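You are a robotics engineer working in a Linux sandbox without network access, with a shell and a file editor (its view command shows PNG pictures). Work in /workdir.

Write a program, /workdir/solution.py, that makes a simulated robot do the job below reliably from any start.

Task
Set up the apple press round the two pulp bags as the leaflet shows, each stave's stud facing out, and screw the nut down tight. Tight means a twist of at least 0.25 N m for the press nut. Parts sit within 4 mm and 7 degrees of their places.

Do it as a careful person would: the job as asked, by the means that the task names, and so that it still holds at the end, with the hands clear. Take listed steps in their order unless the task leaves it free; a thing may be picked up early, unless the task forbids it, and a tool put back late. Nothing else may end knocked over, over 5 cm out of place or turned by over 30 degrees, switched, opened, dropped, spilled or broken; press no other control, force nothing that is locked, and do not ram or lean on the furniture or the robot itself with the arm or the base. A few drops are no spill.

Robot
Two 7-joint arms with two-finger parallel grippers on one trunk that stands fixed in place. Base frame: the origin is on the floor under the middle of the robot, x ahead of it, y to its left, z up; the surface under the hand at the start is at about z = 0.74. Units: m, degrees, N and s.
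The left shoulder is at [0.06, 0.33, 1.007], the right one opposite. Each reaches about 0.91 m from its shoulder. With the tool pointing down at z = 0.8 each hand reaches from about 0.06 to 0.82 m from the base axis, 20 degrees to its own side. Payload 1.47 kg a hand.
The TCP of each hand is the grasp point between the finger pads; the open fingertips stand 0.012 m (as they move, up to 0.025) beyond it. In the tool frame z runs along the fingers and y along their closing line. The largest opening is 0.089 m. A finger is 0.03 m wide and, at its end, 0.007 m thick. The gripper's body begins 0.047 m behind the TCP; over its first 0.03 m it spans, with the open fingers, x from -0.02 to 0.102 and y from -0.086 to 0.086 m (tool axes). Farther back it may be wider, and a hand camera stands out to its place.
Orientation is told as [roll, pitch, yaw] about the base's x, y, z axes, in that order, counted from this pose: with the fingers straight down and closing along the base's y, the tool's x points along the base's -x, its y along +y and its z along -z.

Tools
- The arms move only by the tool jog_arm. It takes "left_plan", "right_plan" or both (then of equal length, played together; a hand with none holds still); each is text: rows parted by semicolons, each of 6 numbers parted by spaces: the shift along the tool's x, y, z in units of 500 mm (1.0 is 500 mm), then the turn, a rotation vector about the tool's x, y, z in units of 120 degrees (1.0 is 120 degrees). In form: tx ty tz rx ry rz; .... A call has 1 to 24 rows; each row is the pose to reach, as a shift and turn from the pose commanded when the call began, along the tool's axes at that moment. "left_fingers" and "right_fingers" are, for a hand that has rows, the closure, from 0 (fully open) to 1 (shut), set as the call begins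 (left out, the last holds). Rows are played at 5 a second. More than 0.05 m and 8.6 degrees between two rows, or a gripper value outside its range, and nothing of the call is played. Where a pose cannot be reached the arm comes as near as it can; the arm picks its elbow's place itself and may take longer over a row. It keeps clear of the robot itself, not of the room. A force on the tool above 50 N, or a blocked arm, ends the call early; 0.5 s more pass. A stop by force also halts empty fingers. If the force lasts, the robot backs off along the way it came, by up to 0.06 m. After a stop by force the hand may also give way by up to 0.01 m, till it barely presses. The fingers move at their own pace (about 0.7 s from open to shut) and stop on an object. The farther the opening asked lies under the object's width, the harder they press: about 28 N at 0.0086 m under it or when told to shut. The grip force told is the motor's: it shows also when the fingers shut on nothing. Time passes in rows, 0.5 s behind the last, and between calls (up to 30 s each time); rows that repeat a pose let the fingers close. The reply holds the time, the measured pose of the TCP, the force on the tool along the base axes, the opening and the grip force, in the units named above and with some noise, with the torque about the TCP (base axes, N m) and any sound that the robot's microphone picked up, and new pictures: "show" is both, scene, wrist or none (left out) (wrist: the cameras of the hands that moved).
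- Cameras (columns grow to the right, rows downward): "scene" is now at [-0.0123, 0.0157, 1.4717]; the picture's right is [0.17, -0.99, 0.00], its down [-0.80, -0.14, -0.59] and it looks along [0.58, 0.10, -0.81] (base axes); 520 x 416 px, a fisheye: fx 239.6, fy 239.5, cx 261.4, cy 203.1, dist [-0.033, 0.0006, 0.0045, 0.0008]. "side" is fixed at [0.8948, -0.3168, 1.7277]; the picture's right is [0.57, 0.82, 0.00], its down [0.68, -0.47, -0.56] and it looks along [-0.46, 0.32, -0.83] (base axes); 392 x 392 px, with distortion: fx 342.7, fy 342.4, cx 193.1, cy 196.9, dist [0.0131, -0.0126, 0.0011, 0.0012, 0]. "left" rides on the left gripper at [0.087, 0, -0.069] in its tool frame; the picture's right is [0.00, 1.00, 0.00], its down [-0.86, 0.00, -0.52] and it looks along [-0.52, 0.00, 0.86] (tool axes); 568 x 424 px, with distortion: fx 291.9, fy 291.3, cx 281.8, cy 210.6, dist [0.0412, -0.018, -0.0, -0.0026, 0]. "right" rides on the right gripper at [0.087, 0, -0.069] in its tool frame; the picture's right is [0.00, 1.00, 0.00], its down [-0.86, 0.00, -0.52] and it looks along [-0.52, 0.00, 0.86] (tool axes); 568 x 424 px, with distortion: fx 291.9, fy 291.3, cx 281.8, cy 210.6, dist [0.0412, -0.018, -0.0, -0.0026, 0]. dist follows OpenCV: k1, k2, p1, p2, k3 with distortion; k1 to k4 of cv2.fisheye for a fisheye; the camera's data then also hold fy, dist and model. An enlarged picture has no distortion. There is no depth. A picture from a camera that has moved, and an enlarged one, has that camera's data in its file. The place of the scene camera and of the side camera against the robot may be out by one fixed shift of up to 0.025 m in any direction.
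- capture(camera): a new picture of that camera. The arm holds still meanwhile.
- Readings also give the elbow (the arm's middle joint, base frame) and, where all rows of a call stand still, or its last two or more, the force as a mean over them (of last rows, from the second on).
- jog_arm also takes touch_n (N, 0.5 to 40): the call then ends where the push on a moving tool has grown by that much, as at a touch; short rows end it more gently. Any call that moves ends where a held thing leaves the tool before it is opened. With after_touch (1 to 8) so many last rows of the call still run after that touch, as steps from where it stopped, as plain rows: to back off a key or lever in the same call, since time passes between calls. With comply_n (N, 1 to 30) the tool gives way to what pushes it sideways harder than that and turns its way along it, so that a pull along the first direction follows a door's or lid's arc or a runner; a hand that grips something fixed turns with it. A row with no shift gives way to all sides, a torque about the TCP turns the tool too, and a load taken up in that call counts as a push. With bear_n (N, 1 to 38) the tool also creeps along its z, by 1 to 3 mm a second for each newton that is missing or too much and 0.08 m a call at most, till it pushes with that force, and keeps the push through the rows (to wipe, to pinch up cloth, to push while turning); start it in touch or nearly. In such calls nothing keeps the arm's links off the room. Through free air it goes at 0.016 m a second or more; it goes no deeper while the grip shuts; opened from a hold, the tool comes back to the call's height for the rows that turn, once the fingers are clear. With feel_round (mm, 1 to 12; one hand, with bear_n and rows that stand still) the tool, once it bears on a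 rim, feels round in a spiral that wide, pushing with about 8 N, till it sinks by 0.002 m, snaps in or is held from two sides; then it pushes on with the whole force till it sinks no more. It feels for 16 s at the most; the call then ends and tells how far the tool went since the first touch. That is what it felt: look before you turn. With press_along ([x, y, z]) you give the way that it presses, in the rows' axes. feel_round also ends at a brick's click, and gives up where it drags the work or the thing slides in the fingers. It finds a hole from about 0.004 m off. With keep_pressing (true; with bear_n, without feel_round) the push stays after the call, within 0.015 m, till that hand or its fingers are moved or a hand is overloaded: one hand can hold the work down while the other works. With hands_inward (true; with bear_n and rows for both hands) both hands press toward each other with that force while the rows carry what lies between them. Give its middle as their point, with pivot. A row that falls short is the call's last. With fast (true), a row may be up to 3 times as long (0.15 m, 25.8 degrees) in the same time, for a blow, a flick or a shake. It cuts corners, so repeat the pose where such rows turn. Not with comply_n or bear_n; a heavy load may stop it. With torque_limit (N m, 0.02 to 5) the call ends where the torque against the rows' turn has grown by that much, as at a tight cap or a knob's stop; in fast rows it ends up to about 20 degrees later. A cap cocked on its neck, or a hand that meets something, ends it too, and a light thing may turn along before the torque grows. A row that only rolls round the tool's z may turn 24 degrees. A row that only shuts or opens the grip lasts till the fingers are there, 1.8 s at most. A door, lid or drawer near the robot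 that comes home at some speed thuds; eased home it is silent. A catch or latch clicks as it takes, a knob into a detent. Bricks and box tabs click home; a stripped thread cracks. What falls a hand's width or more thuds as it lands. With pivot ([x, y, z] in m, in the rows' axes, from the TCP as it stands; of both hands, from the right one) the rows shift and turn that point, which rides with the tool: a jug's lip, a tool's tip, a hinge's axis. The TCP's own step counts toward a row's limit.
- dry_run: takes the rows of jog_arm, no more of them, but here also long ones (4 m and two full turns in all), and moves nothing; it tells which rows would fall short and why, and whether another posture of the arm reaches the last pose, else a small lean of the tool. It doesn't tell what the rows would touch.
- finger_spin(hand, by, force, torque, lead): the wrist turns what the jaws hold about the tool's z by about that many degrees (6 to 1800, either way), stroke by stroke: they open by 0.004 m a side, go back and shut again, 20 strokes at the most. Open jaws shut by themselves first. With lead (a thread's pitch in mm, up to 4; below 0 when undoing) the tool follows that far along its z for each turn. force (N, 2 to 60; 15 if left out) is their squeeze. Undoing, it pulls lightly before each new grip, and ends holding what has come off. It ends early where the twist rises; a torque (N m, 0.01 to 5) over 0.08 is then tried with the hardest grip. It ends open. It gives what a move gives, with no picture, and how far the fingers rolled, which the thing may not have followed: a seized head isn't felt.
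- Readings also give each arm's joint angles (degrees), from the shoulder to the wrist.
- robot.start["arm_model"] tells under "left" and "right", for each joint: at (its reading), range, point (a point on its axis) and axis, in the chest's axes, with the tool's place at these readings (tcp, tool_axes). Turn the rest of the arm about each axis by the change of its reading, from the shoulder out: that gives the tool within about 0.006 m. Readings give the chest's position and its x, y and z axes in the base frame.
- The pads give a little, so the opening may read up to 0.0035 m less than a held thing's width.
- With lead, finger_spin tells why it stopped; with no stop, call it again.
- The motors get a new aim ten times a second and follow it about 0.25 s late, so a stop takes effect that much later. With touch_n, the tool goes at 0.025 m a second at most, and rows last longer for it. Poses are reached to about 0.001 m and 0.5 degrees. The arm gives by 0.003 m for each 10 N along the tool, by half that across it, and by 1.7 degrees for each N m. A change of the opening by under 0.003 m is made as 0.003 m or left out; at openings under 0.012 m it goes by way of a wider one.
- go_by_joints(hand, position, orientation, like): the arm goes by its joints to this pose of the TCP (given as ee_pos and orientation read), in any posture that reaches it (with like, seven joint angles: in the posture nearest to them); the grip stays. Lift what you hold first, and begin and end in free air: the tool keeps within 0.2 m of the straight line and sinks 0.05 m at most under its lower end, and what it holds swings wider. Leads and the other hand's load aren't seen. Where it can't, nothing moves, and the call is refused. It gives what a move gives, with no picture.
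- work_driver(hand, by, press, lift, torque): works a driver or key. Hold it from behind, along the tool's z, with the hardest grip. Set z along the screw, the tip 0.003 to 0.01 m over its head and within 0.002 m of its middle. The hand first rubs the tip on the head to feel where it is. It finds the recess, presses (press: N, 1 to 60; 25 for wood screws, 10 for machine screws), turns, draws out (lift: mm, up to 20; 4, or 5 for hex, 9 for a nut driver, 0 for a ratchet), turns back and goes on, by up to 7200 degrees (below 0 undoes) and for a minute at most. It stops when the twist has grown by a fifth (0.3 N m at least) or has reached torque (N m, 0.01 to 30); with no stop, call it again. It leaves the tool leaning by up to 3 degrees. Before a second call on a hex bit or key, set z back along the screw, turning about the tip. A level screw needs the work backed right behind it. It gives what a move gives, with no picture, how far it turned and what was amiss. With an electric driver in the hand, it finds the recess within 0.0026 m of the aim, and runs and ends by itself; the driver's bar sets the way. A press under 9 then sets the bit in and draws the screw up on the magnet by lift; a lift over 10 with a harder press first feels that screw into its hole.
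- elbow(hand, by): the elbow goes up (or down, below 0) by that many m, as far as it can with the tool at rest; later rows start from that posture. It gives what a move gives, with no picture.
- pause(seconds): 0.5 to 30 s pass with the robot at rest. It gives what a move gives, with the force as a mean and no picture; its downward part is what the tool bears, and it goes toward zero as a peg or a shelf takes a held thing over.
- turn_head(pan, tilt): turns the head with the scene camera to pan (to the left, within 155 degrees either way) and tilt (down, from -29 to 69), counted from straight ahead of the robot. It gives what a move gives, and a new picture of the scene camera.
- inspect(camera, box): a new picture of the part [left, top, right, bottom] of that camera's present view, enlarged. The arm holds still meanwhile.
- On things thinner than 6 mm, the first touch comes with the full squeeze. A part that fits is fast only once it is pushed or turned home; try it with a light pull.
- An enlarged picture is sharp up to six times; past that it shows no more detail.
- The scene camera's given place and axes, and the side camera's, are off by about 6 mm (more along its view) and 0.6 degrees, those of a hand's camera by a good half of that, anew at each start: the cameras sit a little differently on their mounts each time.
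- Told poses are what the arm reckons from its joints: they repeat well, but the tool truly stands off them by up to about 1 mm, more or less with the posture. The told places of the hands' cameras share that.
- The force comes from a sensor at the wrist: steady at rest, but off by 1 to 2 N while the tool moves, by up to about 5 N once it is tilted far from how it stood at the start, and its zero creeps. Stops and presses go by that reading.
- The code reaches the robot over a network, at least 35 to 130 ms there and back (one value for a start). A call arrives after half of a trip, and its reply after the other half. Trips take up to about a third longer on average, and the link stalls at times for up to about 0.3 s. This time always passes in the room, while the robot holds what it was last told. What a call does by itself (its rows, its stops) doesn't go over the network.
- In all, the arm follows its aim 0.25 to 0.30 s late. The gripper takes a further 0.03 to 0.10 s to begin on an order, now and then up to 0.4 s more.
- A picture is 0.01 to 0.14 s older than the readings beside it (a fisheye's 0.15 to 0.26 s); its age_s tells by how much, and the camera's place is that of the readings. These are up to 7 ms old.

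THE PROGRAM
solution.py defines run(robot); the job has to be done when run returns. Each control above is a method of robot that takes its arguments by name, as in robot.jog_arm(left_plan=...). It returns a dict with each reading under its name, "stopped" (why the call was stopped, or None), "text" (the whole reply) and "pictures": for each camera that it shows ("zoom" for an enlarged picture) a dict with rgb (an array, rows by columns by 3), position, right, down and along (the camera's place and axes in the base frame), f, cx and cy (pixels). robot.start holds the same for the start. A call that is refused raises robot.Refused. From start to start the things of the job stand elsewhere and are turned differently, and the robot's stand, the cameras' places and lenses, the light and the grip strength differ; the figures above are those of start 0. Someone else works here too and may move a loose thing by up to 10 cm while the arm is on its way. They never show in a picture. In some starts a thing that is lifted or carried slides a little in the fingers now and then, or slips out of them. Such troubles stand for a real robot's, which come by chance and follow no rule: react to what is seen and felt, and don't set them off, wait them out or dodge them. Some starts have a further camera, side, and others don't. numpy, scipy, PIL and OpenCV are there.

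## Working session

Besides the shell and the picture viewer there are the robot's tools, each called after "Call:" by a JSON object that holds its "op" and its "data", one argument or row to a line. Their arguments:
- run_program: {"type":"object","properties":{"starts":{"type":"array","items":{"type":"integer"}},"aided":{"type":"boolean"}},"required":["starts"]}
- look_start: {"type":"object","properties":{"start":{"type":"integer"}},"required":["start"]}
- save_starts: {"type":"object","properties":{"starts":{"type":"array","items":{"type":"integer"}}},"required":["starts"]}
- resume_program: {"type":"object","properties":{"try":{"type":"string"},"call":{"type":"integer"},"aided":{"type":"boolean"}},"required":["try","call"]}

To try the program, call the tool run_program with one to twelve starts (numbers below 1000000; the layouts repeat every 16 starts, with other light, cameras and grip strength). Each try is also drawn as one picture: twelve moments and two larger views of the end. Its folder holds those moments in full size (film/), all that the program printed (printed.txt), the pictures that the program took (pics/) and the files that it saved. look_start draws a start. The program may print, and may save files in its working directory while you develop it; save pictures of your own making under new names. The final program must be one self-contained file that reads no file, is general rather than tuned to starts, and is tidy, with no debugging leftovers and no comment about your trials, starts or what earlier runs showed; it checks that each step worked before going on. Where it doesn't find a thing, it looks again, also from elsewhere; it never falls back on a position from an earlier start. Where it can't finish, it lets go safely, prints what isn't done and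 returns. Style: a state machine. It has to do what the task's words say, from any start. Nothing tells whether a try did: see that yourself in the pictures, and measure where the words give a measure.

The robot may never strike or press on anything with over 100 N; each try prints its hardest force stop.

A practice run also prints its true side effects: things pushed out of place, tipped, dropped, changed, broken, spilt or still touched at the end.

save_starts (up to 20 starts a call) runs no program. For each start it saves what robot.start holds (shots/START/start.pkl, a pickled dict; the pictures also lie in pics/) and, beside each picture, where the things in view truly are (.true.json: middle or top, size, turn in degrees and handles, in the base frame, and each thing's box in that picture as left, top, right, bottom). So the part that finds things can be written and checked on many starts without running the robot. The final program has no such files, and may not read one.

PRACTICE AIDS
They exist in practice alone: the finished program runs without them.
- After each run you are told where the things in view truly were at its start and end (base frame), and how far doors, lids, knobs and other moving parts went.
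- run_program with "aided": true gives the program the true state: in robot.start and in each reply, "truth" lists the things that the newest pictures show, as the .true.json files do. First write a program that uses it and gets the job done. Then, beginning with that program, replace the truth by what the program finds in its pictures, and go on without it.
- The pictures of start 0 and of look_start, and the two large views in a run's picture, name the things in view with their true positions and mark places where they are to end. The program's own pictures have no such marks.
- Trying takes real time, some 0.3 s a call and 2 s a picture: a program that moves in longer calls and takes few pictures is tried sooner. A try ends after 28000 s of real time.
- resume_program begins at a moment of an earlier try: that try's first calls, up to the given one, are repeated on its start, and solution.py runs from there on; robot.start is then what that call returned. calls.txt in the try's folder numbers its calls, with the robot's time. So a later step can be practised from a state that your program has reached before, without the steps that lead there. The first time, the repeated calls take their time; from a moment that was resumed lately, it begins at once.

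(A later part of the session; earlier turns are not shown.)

```bash
cd /workdir; cat src/c_views.py | sed -n '/^class View/,$p'
```

```text
class View:
    """One picture without distortion, with the state of the hand that took it."""

    def __init__(self, picture, camera, tool, opening):
        self.camera, self.tool, self.opening = camera, tool, opening
        self.f, self.centre = picture['f'], np.array([picture['cx'], picture['cy']])
        self.rgb = picture['rgb']
        self.size = np.array(self.rgb.shape[1::-1])
        self.lens = np.array([[self.f, 0, self.centre[0]], [0, self.f, self.centre[1]], [0, 0, 1]])
        if 'dist' in picture:
            given = self.lens.copy()
            given[1, 1] = picture['fy']
            maps = cv2.initUndistortRectifyMap(given, np.asarray(picture['dist']), None, self.lens,
                                               self.size.tolist(), cv2.CV_32FC1)
            self.rgb = cv2.remap(self.rgb, *maps, cv2.INTER_CUBIC, borderMode=cv2.BORDER_REPLICATE)

    def smooth(self):
        return cv2.GaussianBlur(self.rgb.astype(np.float32), (0, 0), 0.6)

    @property
    def pose(self):
        return self.tool @ self.camera.mount

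    def project(self, points):
        """Pixels and depths of points in the base frame."""
        q = place(inverse(self.pose), points)
        return q[..., :2] / np.maximum(q[..., 2:], 1e-3) * self.f + self.centre, q[..., 2]

    def frames(self, points, border):
        pixels, depth = self.project(points)
        return (depth > 0.02) & (pixels > border).all(-1) & (pixels < self.size - 1 - border).all(-1)

    def shows(self, points, border=3, blockers=()):
        """Which points are in the picture, and not behind the own fingers or a blocker."""
        seen, eye = self.frames(points, border), self.pose[:3, 3]
        for solids, T in [(fingers(whole_mm(self.opening)), self.tool), *blockers]:
            rays, to_middle = unit(points - eye), place(T, solids.middle) - eye
            near = seen & (np.linalg.norm(np.cross(rays, to_middle), axis=-1) < solids.radius)
            if near.any():
                seen[near] = ~solids.hides(place(inverse(T), eye), place(inverse(T), points[near]))
        return seen


def sample(image, pixels):
    pixels = pixels.astype(np.float32)
    return cv2.remap(image, pixels[..., 0], pixels[..., 1], cv2.INTER_LINEAR,
                     borderMode=cv2.BORDER_REPLICATE)


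def find_edges(view, pixels, along, reach):
    """For each pixel, the offset across `along` to the best edge within reach, and its contrast."""
    step = max(0.5, reach / 10)
    offsets = step * np.arange(-np.ceil(reach / step) - 2, np.ceil(reach / step) + 3)
    across = along[:, ::-1] * [-1, 1]
    line = pixels[:, None] + offsets[:, None] * across[:, None]
    colour = sum(sample(view.smooth, line + s * along[:, None]) for s in (-1.5, 0, 1.5)) / 3
    change = colour[:, 2:] - colour[:, :-2]
    grey = change.mean(2, keepdims=True)
    slope = np.sqrt(grey[..., 0] ** 2 + 3 * ((change - grey) ** 2).sum(2))
    slope /= colour.mean((1, 2))[:, None] + 25
    before, peak, after = slope[:, :-2], slope[:, 1:-1], slope[:, 2:]
    offsets = offsets[2:-2]
    merit = np.sqrt(peak) * (peak >= before) * (peak > after) * np.exp(-0.8 * (offsets / reach) ** 2)
    i, k = np.arange(len(pixels)), merit.argmax(1)
    bend = np.minimum(before[i, k] - 2 * peak[i, k] + after[i, k], -1e-9)
    offset = offsets[k] + step * np.clip((before[i, k] - after[i, k]) / (2 * bend), -0.5, 0.5)
    return offset, peak[i, k] * (merit[i, k] > 0)


def visible_edges(shape, T, view, blockers):
    """Which of the shape's edge points a view should show."""
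    eye = place(inverse(T), view.pose[:3, 3])
    sight = unit(eye - shape.points)
    one, other = (sight * shape.normals).sum(1), (sight * shape.others).sum(1)
    seen = (np.maximum(one, other) > 0.12) & (shape.sharp | (np.minimum(one, other) < 0.15))
    seen &= abs((sight * shape.tangents).sum(1)) < 0.93
    if seen.any():
        seen[seen] = ~shape.hides(eye, shape.points[seen])
        seen[seen] = view.shows(place(T, shape.points[seen]), 5, blockers)
    return seen


class Match:
    """How the edges in one view lie against a shape's edges, as weighted linear equations.

    `rows @ x = gaps` asks for the twist x of the shape, in its own frame, that closes the gaps.
    """

    def __init__(self, shape, T, view, reach, seen):
        points, tangents = shape.points[seen], shape.tangents[seen]
        pixels, depth = view.project(place(T, points))
        along = unit(view.project(place(T, points + 0.1 * MM * tangents))[0] - pixels)
        pixel = np.median(depth) / view.f
        reach = max(reach, 1.5 * pixel)
        offset, contrast = find_edges(view, pixels, along, reach / pixel)
        across = along[:, ::-1] * [-1, 1]
        slant = (across * (pixels - view.centre)).sum(1) / view.f
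        normal = np.column_stack([across, -slant]) @ (inverse(T) @ view.pose)[:3, :3].T
        self.rows = np.hstack([normal, np.cross(points, normal)])
        self.gaps, self.directions = offset * depth / view.f, abs(tangents).argmax(1)
        clear = np.clip((contrast - 0.02) / 0.06, 0, 1)
        self.scale = max(0.5 * pixel, 0.3 * reach)
        self.trust = clear / (1.5 * pixel + 0.4 * MM) ** 2
        self.agreement = clear * np.exp(-0.5 * (self.gaps / (0.6 * pixel + 0.3 * MM)) ** 2)


def solve_matches(matches, maps, spread, towards):
    """Robust least squares for unknowns x with a prior; `maps` give each match's twist from x."""
    rows = np.vstack([m.rows @ A for m, A in zip(matches, maps)])
    gaps, trust = (np.concatenate([getattr(m, k) for m in matches]) for k in ('gaps', 'trust'))
    scale = np.concatenate([np.full(len(m.gaps), m.scale) for m in matches])
    prior, x = spread ** -2.0, np.zeros(len(spread))
    for widen in (2.0, 1.4, 1.0, 1.0):
        weight = trust / (1 + ((rows @ x - gaps) / (widen * scale)) ** 2) ** 2
        information = rows.T @ (rows * weight[:, None]) + np.diag(prior)
        x = np.linalg.solve(information, rows.T @ (weight * gaps) + prior * towards)
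    return x


def spread(x, y, z, about_x, about_y, about_z):
    """How far a pose may be out along and about its own axes (millimetres, degrees)."""
    return np.concatenate([np.array([x, y, z]) * MM, np.radians([about_x, about_y, about_z])]) + 1e-6


class Fit:
    """A shape's pose fitted to the edges in some views.

    `due` counts the edge points to be seen along each of the shape's axes, and `found` those that were.
    `cover` is for the share of the shape that has the right colour. The `allowed` spread is along the
    shape's own axes, or else along the bench's. Each view may be shifted by some `play`, as its arm stands off.
    """

    def __init__(self, shape, guess, views, allowed, reaches=(4, 2.5, 1.5, 1), blockers=(), play=0.5, own=True):
        self.pose, self.cover, self.found, self.due = guess, 0.0, np.zeros(3), np.zeros(3)
        slips, axes = np.zeros((len(views), 3)), adjoint(np.eye(4) if own else pose(guess[:3, :3].T))
        for k, reach in enumerate([*reaches, reaches[-1]]):
            if k in (0, len(reaches) - 1):
                seen = [visible_edges(shape, self.pose, view, blockers) for view in views]
            used = [i for i in range(len(views)) if seen[i].sum() > 3]
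            if not used:
                return
            matches = [Match(shape, self.pose @ shift(slips[i]), views[i], reach * MM, seen[i]) for i in used]
            maps = np.tile(axes @ np.eye(6, 6 + slips.size), (len(used), 1, 1))
            for A, i in zip(maps, used):
                A[:3, 6 + 3 * i:9 + 3 * i] = np.eye(3)
            spreads = np.concatenate([allowed, np.full(slips.size, play * MM)])
            towards = np.concatenate([untwist(inverse(self.pose) @ guess) @ axes, -slips.ravel()])
            x = solve_matches(matches, maps, spreads, towards)
            self.pose = self.pose @ twist(axes @ x[:6])
            slips += x[6:].reshape(-1, 3)
        for match in matches:
            self.found += np.bincount(match.directions, match.agreement, 3)
            self.due += np.bincount(match.directions, minlength=3)

    @property
    def count(self):
        return self.due.sum()

    @property
    def quality(self):
        return self.found.sum() / (self.count + 8)

    @property
    def merit(self):
        return self.quality + self.cover

    def convinces(self, quality):
        return self.quality > quality and self.cover > (0.2 if self.quality > quality + 0.1 else 0.4)


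def favouring(fit, others, bonus):
    """The best fit, where the others have to beat the first by a bonus."""
    return max([fit, *others], key=lambda other: other.merit + bonus * (other is fit))


def adjoint(T):
    """Matrix that takes a twist in the frame T to the frame that T is given in."""
    A = np.kron(np.eye(2), T[:3, :3])
    A[:3, 3:] = np.cross(T[:3, 3], T[:3, :3].T).T
    return A


def press_fit(guess, view, blockers=()):
    """The press as one view shows it. Its edges run close together, so this starts from all round the guess."""
    fits = []
    for by in level(np.vstack([(0, 0), circle(4, 6), circle(8, 12)]), 0) * MM:
        fits.append(Fit(PRESS, shift(by) @ guess, [view], spread(2, 2, 0.5, 0.01, 0.01, 1), (2.5, 2, 1.5, 1), blockers))
        if fits[-1].quality > 0.7:
            break
    return max(fits, key=lambda fit: fit.quality)


def calibrate(press, views):
    """Fits the cameras' mounts by the open fingers, and then together with the press's pose."""
    cameras = list(dict.fromkeys(view.camera for view in views))
    spreads = np.concatenate([spread(10, 10, 0.3, 0.02, 0.02, 5),
                              np.tile(spread(4, 4, 4, 0.4, 0.4, 0.4), len(cameras)),
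                              np.tile(spread(0.5, 0.5, 0.5, 0.05, 0.05, 0.05), len(views))])
    press = guess = on_table(*press[:2, 3], heading(press))
    state = np.zeros((len(spreads) // 6, 6))
    mounts, slips = state[1:1 + len(cameras)], state[1 + len(cameras):]
    for camera in cameras:
        camera.mount = camera.told
    for step, reach in enumerate((8, 6, 4, 3, 2, 1.5, 1.5, 1, 1, 1, 1, 1)):
        if step in (5, 9):
            slips[:] = [untwist(inverse(press) @ press_fit(press, view).pose) for view in views]
        matches, maps = [], []
        for i, view in enumerate(views):
            shown = [(FINGERTIPS, view.tool, []), (PRESS, press @ twist(slips[i]), [0, 1 + len(cameras) + i])]
            for shape, T, moves in shown[:1 + (step >= 5)]:
                seen = visible_edges(shape, T, view, ()) if moves else view.frames(place(T, shape.points), 5)
                if seen.sum() > 3:
                    blocks = np.zeros((len(state), 6, 6))
                    blocks[moves], blocks[1 + cameras.index(view.camera)] = np.eye(6), -adjoint(inverse(T) @ view.pose)
                    matches.append(Match(shape, T, view, reach * MM, seen))
                    maps.append(np.hstack(blocks))
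        state += solve_matches(matches, maps, spreads, -state.ravel()).reshape(-1, 6)
        press = guess @ twist(state[0])
        for camera, change in zip(cameras, mounts):
            camera.mount = camera.told @ twist(change)
    return press, np.concatenate([m.agreement for m in matches]).mean()
```

```bash
cd /workdir; ls; ls src dev; wc -l src/*; grep -n "def is_seated" -A48 src/f_bench.py
```

```text
dev
exp
pics
runs
shots
solution.py
src
start0
tmp
dev:
basic.py
bench.py
benchall.sh
build.py
cal.py
calls.py
dev_run.py
drops.py
ed.py
ends.py
kin0.py
layouts.py
lean.py
lg.sh
lib.py
loads.py
looks.py
maps.py
mock.py
mocks.sh
mont.py
mosaics.py
pics.py
pix.py
pixprep.py
pixscore.py
sb.sh
slides.py
snap.py
src_before_tidy
stress.py
tilts.py
times.py
tools.py
top.py

src:
a_geometry.py
b_models.py
c_views.py
d_search.py
e_kinds.py
f_bench.py
g_arms.py
h_plans.py
i_job.py
z_run.py
   215 src/a_geometry.py
   138 src/b_models.py
   253 src/c_views.py
   173 src/d_search.py
   153 src/e_kinds.py
   267 src/f_bench.py
   523 src/g_arms.py
   256 src/h_plans.py
   522 src/i_job.py
     4 src/z_run.py
  2504 total
214:    def is_seated(self, part, views):
215-        """Whether the views show a part near enough to its seat. The thin hoop has to fit closely."""
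216-        fit = Fit(part.shape, part.pose, views, spread(3, 3, 3, 3, 3, 5), blockers=self.bodies(part))
217-        return (fit.quality > part.kind.sure + (0.05 if part.kind is HOOPS else -0.1)
218-                and apart(fit.pose, part.pose)[1] < 5.5
219-                and np.linalg.norm(place(fit.pose, part.shape.middle) - part.middle) < 3.5 * MM)
220-
221-    def lean(self, stave, views):
222-        """How far the top of a seated stave stands out beyond its place; None if the views show it to be gone."""
223-        foot = shift(0, 0, -STAVE_HALF)
224-        fits = [Fit(STAVE, stave.pose @ foot @ turn(Y, angle) @ inverse(foot), views, spread(1, 1, 0.5, 0.5, 1, 1),
225-                    (2.5, 1.5, 1), self.bodies(stave)) for angle in (0, -3, -5, 3, 5)]
226-        fit = favouring(fits[0], fits[1:], 0.08)
227-        if fit.count > 40 and coverage(STAVE, fit.pose, WOOD, views, self.bodies(stave)) < 0.4:
228-            return None
229-        return place(inverse(stave.pose) @ fit.pose, STAVE_HALF * Z)[0]
230-
231-    def refit(self, part, views, margin):
232-        """Measures a resting part again; tells whether it is still about where it was."""
233-        fit = self.fit(part.kind, [part.pose], views, part) if part.seat is None else self.fit_on_spindle(part, views)
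234-        if not fit.convinces(part.kind.sure + margin):
235-            return False
236-        part.pose = fit.pose
237-        if part.kind is STAVES:
238-            find_stud(part, views, self.bodies(part))
239-        return True
240-
241-    def survey(self, views, low, high):
242-        """Measures the loose things that the views show again, and searches an area for those that are missing.
243-
244-        Things that don't fit beyond doubt are searched for anew. What is only in the way is never forgotten.
245-        """
246-        def is_shown(part):
247-            outline = place(part.pose, part.shape.points[::5])
248-            return sum(view.shows(outline, 20, self.bodies(part)).mean() > 0.5 for view in views) >= 2
249-        doubtful = [part for part in self.parts if part.seat is None and part.kind is not BASES
250-                    and is_shown(part) and not self.refit(part, views, MARGINS[0])]
251-        self.parts = [part for part in self.parts if part not in doubtful]
252-        for effort, kind in itertools.product(range(len(MARGINS)), KINDS):
253-            if self.missing(kind):
254-                space = Space(views, low, high, kind.colour, self.parts)
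255-                guesses = [[part.pose] for part in doubtful if part.kind is kind]
256-                guesses += itertools.islice(space.guesses(kind.rests), 2 * self.missing(kind) + 2 + 4 * effort)
257-                if effort and kind.tipped:
258-                    guesses += itertools.islice(space.guesses(kind.tipped), 2 * self.missing(kind) + 2 * effort)
259-                self.search(kind, guesses, views, effort)
260-        for part in doubtful:
261-            if not part.kind.grasps and self.missing(part.kind) and not overlaps(*part.body, self.bodies()):
262-                self.parts.append(part)
```

```bash
cd /workdir; cat src/i_job.py
```

```text
# ---------------------------------------------------------------- the job

# Where the left camera looks from and at, counted from the press, and how it is turned; the right one mirrors it.
CLOSE_STATIONS = [((-0.03, 0.10, 0.33), 180), ((0.02, 0.06, 0.36), 70), ((-0.16, -0.04, 0.31), 220)]
WIDE_STATIONS = [((-0.15, 0.12, 0.43), (-0.18, 0.12, 0)), ((-0.04, 0.30, 0.43), (-0.06, 0.30, 0)),
                 ((0.12, 0.16, 0.43), (0.05, 0.18, 0)), ((0.02, 0.24, 0.43), (0.18, 0.16, 0)),
                 ((0.10, 0.50, 0.43), (0.08, 0.42, 0)), ((-0.15, 0.50, 0.43), (-0.18, 0.43, 0))]
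SETBACKS_IN_A_ROW, MOST_VISITS = 18, 10
# Things that lie this far before the press are near the bench's edge.
NEAR_EDGE = 0.16
HOOP_WEIGHT, STAVE_SPREAD = 2.6, 1.7 * MM
TRUINGS, UPRIGHT = 3, 4 * MM
TIGHT, MOST_STROKES, NUT_CLEARANCE = 0.45, 24, 72 * MM
SNUG, NUT_GRIP, NUT_DOWN = 0.25, (0, 0, 223 * MM), 196 * MM


class State(enum.Enum):
    """Each state is run by the job's method of that name, which gives the next one."""

    FIND_PRESS = enum.auto()
    CALIBRATE = enum.auto()
    SURVEY = enum.auto()
    RELOCATE = enum.auto()
    CHOOSE = enum.auto()
    LOOK = enum.auto()
    PICK = enum.auto()
    DRAG = enum.auto()
    CARRY = enum.auto()
    INSPECT = enum.auto()
    HAND_OVER = enum.auto()
    LINE_UP = enum.auto()
    SEAT = enum.auto()
    VERIFY = enum.auto()
    SET_DOWN = enum.auto()
    TRUE_UP = enum.auto()
    SCREW = enum.auto()
    REGRIP = enum.auto()
    TIGHTEN = enum.auto()
    CHECK_NUT = enum.auto()
    RECOVER = enum.auto()
    FINISH = enum.auto()
    DONE = enum.auto()


class Job:
    """The state machine. A state that fails raises a Setback, which leads to RECOVER."""

    def __init__(self, robot):
        self.bench = Bench()
        self.arms = left, right = Arm(robot, 'left', self.bench), Arm(robot, 'right', self.bench)
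        left.other, right.other = right, left
        self.planner = Planner(self.bench, self.arms)
        self.seats, self.plan, self.unsure_spot, self.doubted, self.idle = [], None, None, None, None
        self.setbacks = self.surveys = self.parts_seen = self.strokes = 0
        self.calibrated = self.relocated = self.tight = False
        self.truings = TRUINGS

    def run(self, state=State.FIND_PRESS):
        visits = collections.Counter()
        while state is not State.DONE:
            state = state if self.setbacks <= SETBACKS_IN_A_ROW else State.FINISH
            stage = state, self.setbacks, self.strokes, sum(len(seats) for _, seats in self.open_steps())
            visits[stage] += 1
            try:
                if visits[stage] > MOST_VISITS:
                    raise Setback('this leads nowhere')
                state = getattr(self, state.name.lower())()
            except Setback as setback:
                print(f'{state.name}: {setback}')
                state, self.setbacks = State.RECOVER, self.setbacks + 1

    @property
    def holder(self):
        return next((arm for arm in self.arms if arm.held), None)

    def open_steps(self):
        """The leaflet's steps that are still to do, each with the seats that are left."""
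        filled = [(part.kind, part.seat) for part in self.bench.parts]
        steps = [(kind, [seat for seat in seats if (kind, seat) not in filled]) for kind, seats in STEPS]
        return [(kind, seats) for kind, seats in steps if seats]

    def park(self):
        """Sends both arms home, beginning with one that has a way."""
        with contextlib.suppress(Setback):
            self.arms[0].go_home()
        for arm in self.arms[::-1]:
            arm.go_home()

    def sidestep(self):
        """A shift of the cameras that differs from each look round to the next."""
        self.surveys += 1
        return turn(Z, 137 * self.surveys)[:3, :3] @ [0.06, 0, -0.03] * (self.surveys > 2)

    def press_views(self, arm, aside=0):
        middle, mirror = self.bench.press.pose[:3, 3], np.array([1, arm.sign, 1])
        arm.ready_to_look()
        return [arm.picture(middle + 0.07 * Z, 0.125) for eye, yaw in CLOSE_STATIONS
                if arm.aim(middle + mirror * np.add(eye, aside), middle + 0.07 * Z, arm.sign * yaw)]

    def wide_views(self, arm, aside):
        middle, mirror = self.bench.press.pose[:3, 3], np.array([1, arm.sign, 1])
        return [arm.picture() for eye, target in WIDE_STATIONS
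                if arm.aim(middle + mirror * (eye + aside), middle + mirror * (target + aside * [1, 1, 0]), 180)]

    def near_views(self, spot, aside):
        arm = self.arms[int(spot[1] < self.bench.press.pose[1, 3])]
        arm.ready_to_look()
        spot, offsets = np.array([*spot[:2], TABLE + 0.02]), level(circle(0.11, 6, 180), 0.36)[[0, 2, 4, 1, 5, 3]]
        views = (arm.picture() for offset in offsets if arm.aim(spot + offset * [1, arm.sign, 1] + aside, spot, 180))
        return list(itertools.islice(views, 3))

    def closer_looks(self, arm, part):
        """Views of a part on the press: first one from where the hand is, then that with two more from aside."""
        views = [arm.picture(part.middle, part.shape.radius + 0.02)]
        yield views
        for sight in level(circle(0.35, 2, 90), 1):
            with contextlib.suppress(NoWay):
                arm.look(part.middle, [sight], 0.26)
                views.append(arm.picture(part.middle, part.shape.radius + 0.03))
        yield views

    def search(self, views, middle, reach):
        self.bench.survey(views, middle[:2] - reach, middle[:2] + reach)

    # ------------------------------------------------------------ finding things

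    def find_press(self):
        self.park()
        aside, views = self.sidestep(), []
        for arm in self.arms:
            arm.ready_to_look()
            eye, target = aside + [0.40, arm.sign * 0.28, 1.2], aside * [2, 3, 0] + [0.52, arm.sign * 0.03, TABLE]
            if not arm.aim(eye, target, 180):
                raise Setback(f'the {arm.side} arm cannot look over the bench')
            views.append(arm.picture())
            arm.camera.learn_colours(views[-1:])
        self.bench.find_press(views)
        return State.CALIBRATE

    def calibrate(self):
        """Measures the press and the cameras' mounts from many sides, and finds all the other things."""
        middle, aside, close, wide = self.bench.press.pose[:3, 3], self.sidestep(), [], []
        for arm in self.arms[::-1]:
            close += self.press_views(arm, aside * [0.5, 0.5, -0.5])
            wide += self.wide_views(arm, aside)
        self.bench.press.pose, quality = calibrate(self.bench.press.pose, close + wide)
        if quality < 0.7 - 0.04 * self.setbacks:
            raise Setback('the pictures of the press base do not agree')
        for arm in self.arms:
            arm.camera.learn_colours([view for view in wide if view.camera is arm.camera])
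        self.search(wide, middle + 0.03 * X, [0.38, 0.7])
        self.calibrated, self.parts_seen = True, len(self.bench.parts)
        return State.CHOOSE

    def survey(self):
        """Looks round the spot that is in doubt; over the whole bench if there is none or that doesn't help."""
        spot, self.unsure_spot, aside = self.unsure_spot, None, self.sidestep()
        if spot is not None:
            self.search(self.near_views(spot, aside / 2), spot, 0.24)
            return State.SURVEY if len(self.bench.parts) < self.parts_seen else State.CHOOSE
        close, wide = [], []
        for arm in self.arms:
            close += self.press_views(arm)
            wide += self.wide_views(arm, aside)
        self.bench.find_press(close)
        self.search(wide, self.bench.press.pose[:3, 3] + 0.03 * X, [0.38, 0.7])
        self.parts_seen = len(self.bench.parts)
        return State.CHOOSE

    def relocate(self):
        """Finds the press again with the free hand's camera."""
        self.plan, self.relocated = None, True
        self.bench.find_press(self.press_views(self.holder.other))
        return State.CARRY

    # ------------------------------------------------------------ taking a part

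    def choose(self):
        """Plans to take a part for the next step; else to draw one clear, or to lay aside what is next to one."""
        kind, self.seats = next(iter(self.open_steps()), (NUTS, []))
        parts = self.bench.strays()[:1] or (self.bench.loose(kind) if self.seats else self.bench.of(NUTS))
        if parts and parts[0].kind is not kind:
            kind, self.seats = parts[0].kind, []
        if not parts:
            raise Setback(f'no {kind.name} is in sight')
        if self.needs_truing(kind) and not self.bench.strays():
            return State.TRUE_UP
        self.plan = self.planner.pick(parts, self.seats)[1] or self.planner.drag(parts, self.seats)[1]
        if not self.plan:
            self.plan, self.seats = self.planner.pick(self.bench.neighbours(parts), [])[1], []
        if not self.plan:
            raise Setback(f'no {kind.name} can be reached')
        return State.LOOK

    def look(self):
        """Measures the chosen part from above it."""
        arm, part, tool, posture, way, opening = self.plan[:6]
        arm.other.make_way(tool)
        if arm.opening > opening + 3 * MM:
            arm.fingers(opening)
        arm.travel(way[:1], postures=[posture])
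        before, view = part.pose, arm.picture(part.middle, part.shape.radius + 0.035)
        if not self.bench.refit(part, [view], MARGINS[-1] if self.setbacks else 0):
            raise Setback(f'the {part.kind.name} is not where it was')
        distance, angle = apart(part.pose @ inverse(before) @ tool, tool)
        if distance > 12 * MM or angle > 12:
            return State.CHOOSE
        if isinstance(self.plan, Drag):
            return State.DRAG
        posture = arm.trace([tool], arm.joints)
        found = posture is not None and self.planner.approach(arm, part, self.plan.grasp, posture)
        if not found:
            raise Setback(f'the {part.kind.name} has less room than it seemed')
        self.plan = found[1]
        return State.PICK

    def pick(self):
        arm, part, _, _, way, opening, grasp = self.plan
        if arm.ease_in(way, opening) > 2.5 * MM:
            raise Setback(f'the fingers met something on their way to the {part.kind.name}')
        self.bench.vacated.append(part.middle[:2])
        part.pose, self.idle = part.pose @ grasp.roll, arm.wrench
        arm.grip(part, grasp.width)
        if part.seat is not None:
            return State.SCREW
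        if (outwards := self.bench.press.pose[0, 3] - part.middle[0]) > NEAR_EDGE:
            arm.lift_inwards(min(0.1, outwards - NEAR_EDGE + 0.04))
        arm.leave()
        if part.kind is HOOPS:
            arm.measure_load(arm.picture(part.middle, part.shape.radius + 0.04))
        return State.CARRY

    def drag(self):
        arm, part, tool, _, way, opening, by = self.plan
        arm.ease_in(way, opening)
        if not arm.feel(raised(tool, -0.01), 3, 2 * MM):
            raise Setback(f'the fingers found no {part.kind.name} to draw')
        arm.play([arm.tool, *line(arm.tool, shift(by) @ arm.tool, 5 * MM)], bear_n=6)
        part.pose = shift(by) @ part.pose
        arm.leave()
        self.unsure_spot, self.setbacks = part.middle, self.setbacks + 1
        return State.SURVEY

    # ------------------------------------------------------------ bringing it to its seat

    def carry(self):
        """Decides how the part in hand gets to a seat."""
        arm, self.plan = self.holder, None
        part = arm.held
        if self.seats and not self.needs_truing(part.kind):
            self.plan = self.planner.seating(arm, part.kind, arm.hold, arm.width, self.seats, part)[1]
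            if self.plan:
                return State.INSPECT if part.kind is STAVES and not part.stud_seen else State.LINE_UP
        if self.seats and part.kind in PASSED:
            self.plan = self.planner.hand_over(arm, self.seats)[1]
        return State.HAND_OVER if self.plan else State.SET_DOWN

    def check_stave(self, view):
        """Measures the stave in hand and looks for its stud; tells whether that is where it was taken to be."""
        arm = self.holder
        arm.measure_load(view)
        before = arm.held.pose
        find_stud(arm.held, [view], [arm.body], resting=False)
        arm.take(arm.held, arm.width)
        return apart(before, arm.held.pose)[1] < 90

    def inspect(self):
        """Shows the other camera the face of the stave that is likeliest to have the stud."""
        arm, self.plan = self.holder, None
        stave, other = arm.held, arm.other
        other.go_home()
        spots = self.planner.meeting_spots(other, stave)
        facing = [2 * (1 - unit(other.chain.points[1] + 0.3 * X - T[:3, 3]) @ T[:3, 0]) for T in spots]
        arm.travel([T @ inverse(arm.hold) for T in spots], facing + np.sin(np.arange(len(spots)) * self.setbacks))
        sights = unit([(1, y, z) for y in (0, 0.6, -0.6) for z in (0.6, 0, -0.6)]) @ stave.pose[:3, :3].T
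        studs = place(inverse(arm.tool) @ stave.pose, [STUD, STUD * [1, 1, -1]])
        hidden = [arm.body[0].hides(place(inverse(arm.tool), stave.middle + 0.2 * sight), studs) @ [3, 0.5]
                  for sight in sights]
        other.look(stave.middle, sights, 0.2, np.array(hidden))
        self.check_stave(other.picture(stave.middle, 0.07))
        if not stave.stud_seen:
            raise Setback('the stud was not on the side that was looked at')
        return State.CARRY

    def hand_over(self):
        giver, part, tool, posture, grasp, taker_posture = self.plan
        taker, opening = giver.other, grasp.width + 2 * PASSING_SLACK
        if not giver.is_at(tool):
            taker.go_home()
            giver.travel([tool], postures=[posture])
        if abs(taker.opening - opening) > 0.03:
            taker.fingers(opening)
        stand_off = backed(part.pose @ grasp.pose, STAND_OFF)
        taker.travel([stand_off], postures=[taker.trace([stand_off], taker_posture)])
        view = taker.picture(part.middle, max(part.shape.radius + 0.01, 0.07))
        if part.kind is not STAVES:
            giver.measure_load(view)
        elif not self.check_stave(view):
            return State.CARRY
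        elif not part.stud_seen:
            return State.INSPECT
        tool = part.pose @ grasp.pose
        if not can_pass(inverse(giver.hold), giver.width, grasp) or apart(backed(tool, STAND_OFF), stand_off)[0] > 0.02:
            raise Setback(f'the {part.kind.name} has slid in the fingers')
        if taker.ease_in([backed(tool, STAND_OFF / 2), tool], opening) > 2.5 * MM:
            raise Setback(f'the fingers met something on their way to the {part.kind.name}')
        taker.grip(part, grasp.width)
        giver.fingers(giver.width + 2 * PASSING_SLACK)
        giver.move(backed(giver.tool, STAND_OFF))
        return State.CARRY

    def side_view(self, arm):
        """The other camera's view of the press and the load over it, shifted to show the press where it is."""
        other, target = arm.other, arm.held.middle - 0.04 * Z
        sights = np.vstack([level(circle(1, 12, heading(arm.tool)), height) for height in (0.7, 1.2)])
        other.look(target, sights, 0.27, 4 * abs(sights @ arm.tool[:3, 0]) + 2 * (sights @ arm.tool[:3, 0] < -0.1))
        view = other.picture(target, 0.11)
        if (shown := self.bench.press_as_shown(view, [arm.body])) is not None:
            view.tool = self.bench.press.pose @ inverse(shown) @ view.tool
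        return view

    def line_up(self):
        """Brings the part over its seat, and measures both in one picture."""
        arm, part, _, posture, _, _, T = self.plan
        kind = part.kind
        arm.other.go_home()
        for halt in kind.halts:
            entry = self.bench.press.pose @ T @ shift(kind.entry) @ inverse(arm.hold)
            overs = [raised(entry, halt + more) for more in (0, 15 * MM, 30 * MM)]
            arm.travel(overs, np.arange(3), [arm.trace([over], posture) for over in overs])
            view = arm.picture((part.middle + place(raised(self.bench.press.pose @ T, halt), kind.shape.middle)) / 2,
                               max(kind.shape.radius + 0.04, 0.085))
            before, fit = part.pose, arm.measure_load(view)
        if kind is HOOPS and apart(before, part.pose)[1] > 5:
            raise Setback('the hoop has turned in the fingers, and may have knocked the staves')
        if (press := self.bench.press_as_shown(view)) is not None:
            self.bench.move_press(press)
        elif not self.relocated:
            return State.RELOCATE
        if kind is HOOPS:
            arm.measure_load(view, self.side_view(arm))
        if kind is STAVES and part is not self.doubted and has_slid(before, fit, view):
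            self.doubted, part.stud_seen = part, False
            return State.INSPECT
        tool = raised(self.bench.press.pose @ T @ inverse(arm.hold), kind.drop)
        if Mover(arm.width, self.bench.bodies(part)).room(tool, MM) < 0:
            raise Setback(f'the {kind.name} has slid too far in the fingers')
        return State.SEAT

    def lower(self, goal):
        """Lowers the part in hand by feel; tells whether it has come to rest."""
        arm = self.holder
        tool = goal @ inverse(arm.hold)
        if arm.held.kind is HOOPS:
            return arm.settle(goal, HOOP_WEIGHT)
        if arm.held.kind is STAVES:
            # The studs reach only just under the hoop, so each stave is stood against its socket's outer wall.
            outer = shift(STAVE_SPREAD * goal[:3, 0]) @ tool
            return arm.feel(raised(outer, -8 * MM), 5, 4 * MM, [raised(tool, 9 * MM), raised(outer, 5 * MM)])
        return arm.feel(raised(tool, -8 * MM), 5, 4 * MM)

    def seat(self):
        """Lowers the part into its seat, feeling round for a hole where it stops short, and lets go of it."""
        arm, part, _, _, opening, seat, T = self.plan
        kind, goal = part.kind, self.bench.press.pose @ T
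        arm.move(raised(goal @ inverse(arm.hold), kind.entry[2]), speed=0.08)
        self.idle, self.relocated = arm.wrench, False
        at_rest = self.lower(goal)
        if kind in (STAVES, BRIDGES, WASHERS) and (part.pose - goal)[2, 3] > kind.leeway:
            arm.play([arm.tool] * 2, bear_n=8, feel_round=3)
            if kind is STAVES and (part.pose - goal)[2, 3] < kind.leeway:
                at_rest = self.lower(part.pose)
        height = (part.pose - goal)[2, 3]
        if not at_rest or height > kind.leeway:
            arm.move(raised(arm.tool, kind.entry[2] - height), speed=0.08)
            part.stud_seen = False
            raise Setback(f'the {kind.name} stopped {height / MM:.0f} mm over its seat')
        part.seat = seat
        if kind is NUTS:
            return State.SCREW
        arm.release(opening)
        part.pose = goal
        arm.leave()
        return State.VERIFY

    def verify(self):
        """Checks that the part has stayed in its seat; a stave also for its stud, unless that was just inspected."""
        arm, part = self.plan[:2]
        for views in self.closer_looks(arm, part):
            is_seated = self.bench.is_seated(part, views)
            unproven = part.kind is STAVES and part is not self.doubted
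            if is_seated and not (unproven and lacks_stud(part.pose, views, self.bench.bodies(part))):
                break
        else:
            part.seat, part.stud_seen, self.doubted = None, False, part
            raise Setback(f'the {part.kind.name} does not sit right')
        self.plan, self.setbacks, self.truings = None, 0, TRUINGS * (part.kind is not PLATES)
        return State.CHOOSE

    def set_down(self):
        """Lays the part in hand on a free spot."""
        arm = self.holder
        self.setbacks += 1
        self.plan = self.planner.clearing(arm, self.seats)[1]
        if not self.plan:
            raise Setback(f'there is no free spot for the {arm.held.kind.name}')
        _, part, tool, posture, opening = self.plan[:5]
        arm.other.make_way(tool)
        arm.travel([raised(tool, 0.03)], postures=[arm.trace([raised(tool, 0.03)], posture)])
        arm.feel(raised(tool, TABLE - tool[2, 3]), 5)
        arm.release(opening)
        arm.leave()
        self.plan, self.unsure_spot = None, part.middle
        return State.SURVEY

    # ------------------------------------------------------------ keeping the staves upright

    def needs_truing(self, kind):
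        """Whether the staves are still to be checked; the hoop and the half plates only fit if none leans."""
        return kind in (HOOPS, PLATES) and self.seats and self.truings

    def true_up(self):
        """Looks at the staves from all round, and pushes those that lean upright."""
        arm = self.arms[self.truings % 2]
        views = self.press_views(arm, (TRUINGS - self.truings) * np.array([0.02, 0.02, 0]))
        leans = {stave: self.bench.lean(stave, views) for stave in self.bench.seated(STAVES)}
        for stave, lean in leans.items():
            if lean is None:
                stave.seat = None
                raise Setback('a stave has left its socket')
        leaning = [stave for stave, lean in leans.items() if abs(lean) > UPRIGHT]
        self.truings = self.truings - 1 if leaning else 0
        for stave in leaning:
            with contextlib.suppress(NoWay):
                arm.push_upright(stave, np.sign(leans[stave]))
        return State.CHOOSE

    # ------------------------------------------------------------ screwing the nut down

    def screw(self):
        """Turns the nut by half a turn about the spindle; in small steps from where the twist rises."""
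        arm, press, start = self.holder, self.bench.press.pose, self.holder.tool
        rows = [press @ turn(Z, -angle) @ inverse(press) @ start for angle in np.linspace(0, 180, 24)[1:]]
        if arm.play(rows, bear_n=3, torque_limit=SNUG) or (arm.wrench - self.idle)[5] > SNUG / 2:
            return State.TIGHTEN
        self.bench.move_press(shift(*(arm.tool - rows[-1])[:2, 3] / 2, 0) @ press)
        return State.REGRIP

    def tighten(self):
        """Turns the nut on in small steps, reading the twist at rest."""
        arm = self.holder
        for _ in range(12):
            if (arm.nudge(arm.tool @ turn(Z, 6)) - self.idle)[5] > TIGHT:
                return State.CHECK_NUT
        return State.REGRIP

    def regrip(self):
        """Opens the fingers clear of the nut's wings, goes back by half a turn and takes it again."""
        arm, nut = self.holder, self.holder.held
        self.strokes += 1
        if self.strokes > MOST_STROKES:
            return State.FINISH
        arm.release(NUT_CLEARANCE)
        upright = frame(place(self.bench.press.pose, NUT_GRIP), arm.tool[:3, 1], -Z)
        arm.play([arm.tool @ inverse(T) for T in STROKE[1:]])
        arm.move(upright @ inverse(STROKE[-1]))
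        self.idle = arm.wrench
        arm.grip(nut, arm.width)
        return State.SCREW

    def check_nut(self):
        """Lets go of the nut, and sees whether it has come down on to the washer."""
        arm, nut = self.holder, self.holder.held
        arm.release(NUT_CLEARANCE)
        arm.leave()
        is_shown = any(self.bench.refit(nut, views, 0) for views in self.closer_looks(arm, nut))
        if is_shown and nut.pose[2, 3] > TABLE + NUT_DOWN:
            raise Setback('the nut is stiff before it is down')
        self.tight = True
        return State.FINISH

    # ------------------------------------------------------------ after a setback, and at the end

    def recover(self):
        """Gets both hands into free air, and goes on with what is held or with a fresh look."""
        if self.plan:
            self.plan.arm.failed.append(self.plan.tool)
            self.plan, self.unsure_spot = None, self.plan.part.middle
        self.arms[0].call('pause', seconds=0.5)
        self.truings = TRUINGS
        if self.holder and self.holder.held.seat is not None:
            self.holder.release(NUT_CLEARANCE)
        for arm in sorted(self.arms, key=lambda arm: arm.held is not None):
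            arm.leave()
        if self.holder or self.setbacks % 3 == 0:
            self.unsure_spot = None
        if self.holder:
            return State.SET_DOWN if self.setbacks % 5 == 0 else State.CARRY
        return State.SURVEY if self.calibrated else State.FIND_PRESS

    def finish(self):
        """Lets go of what is held, gets the hands clear, and tells what isn't done."""
        self.seats = []
        with contextlib.suppress(Setback):
            if self.holder and self.holder.held.seat is not None:
                self.holder.release(NUT_CLEARANCE)
            if self.holder:
                self.set_down()
        with contextlib.suppress(Setback):
            if arm := self.holder:
                over = shift(*self.planner.free_spots(arm.held)[0] - arm.held.middle[:2], 0) @ arm.tool
                arm.feel(raised(over, TABLE - over[2, 3]), 5, via=[over])
                arm.release(arm.width + 0.01)
        for step in (*(arm.leave for arm in self.arms), self.park):
            with contextlib.suppress(Setback):
                step()
        left = [f'{len(seats)} x {kind.name} not set' for kind, seats in self.open_steps()]
        left += [] if self.tight else ['nut not tight']
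        print('Not done: ' + ', '.join(left) + '.' if left else 'The press is set up and the nut is tight.')
        return State.DONE
```

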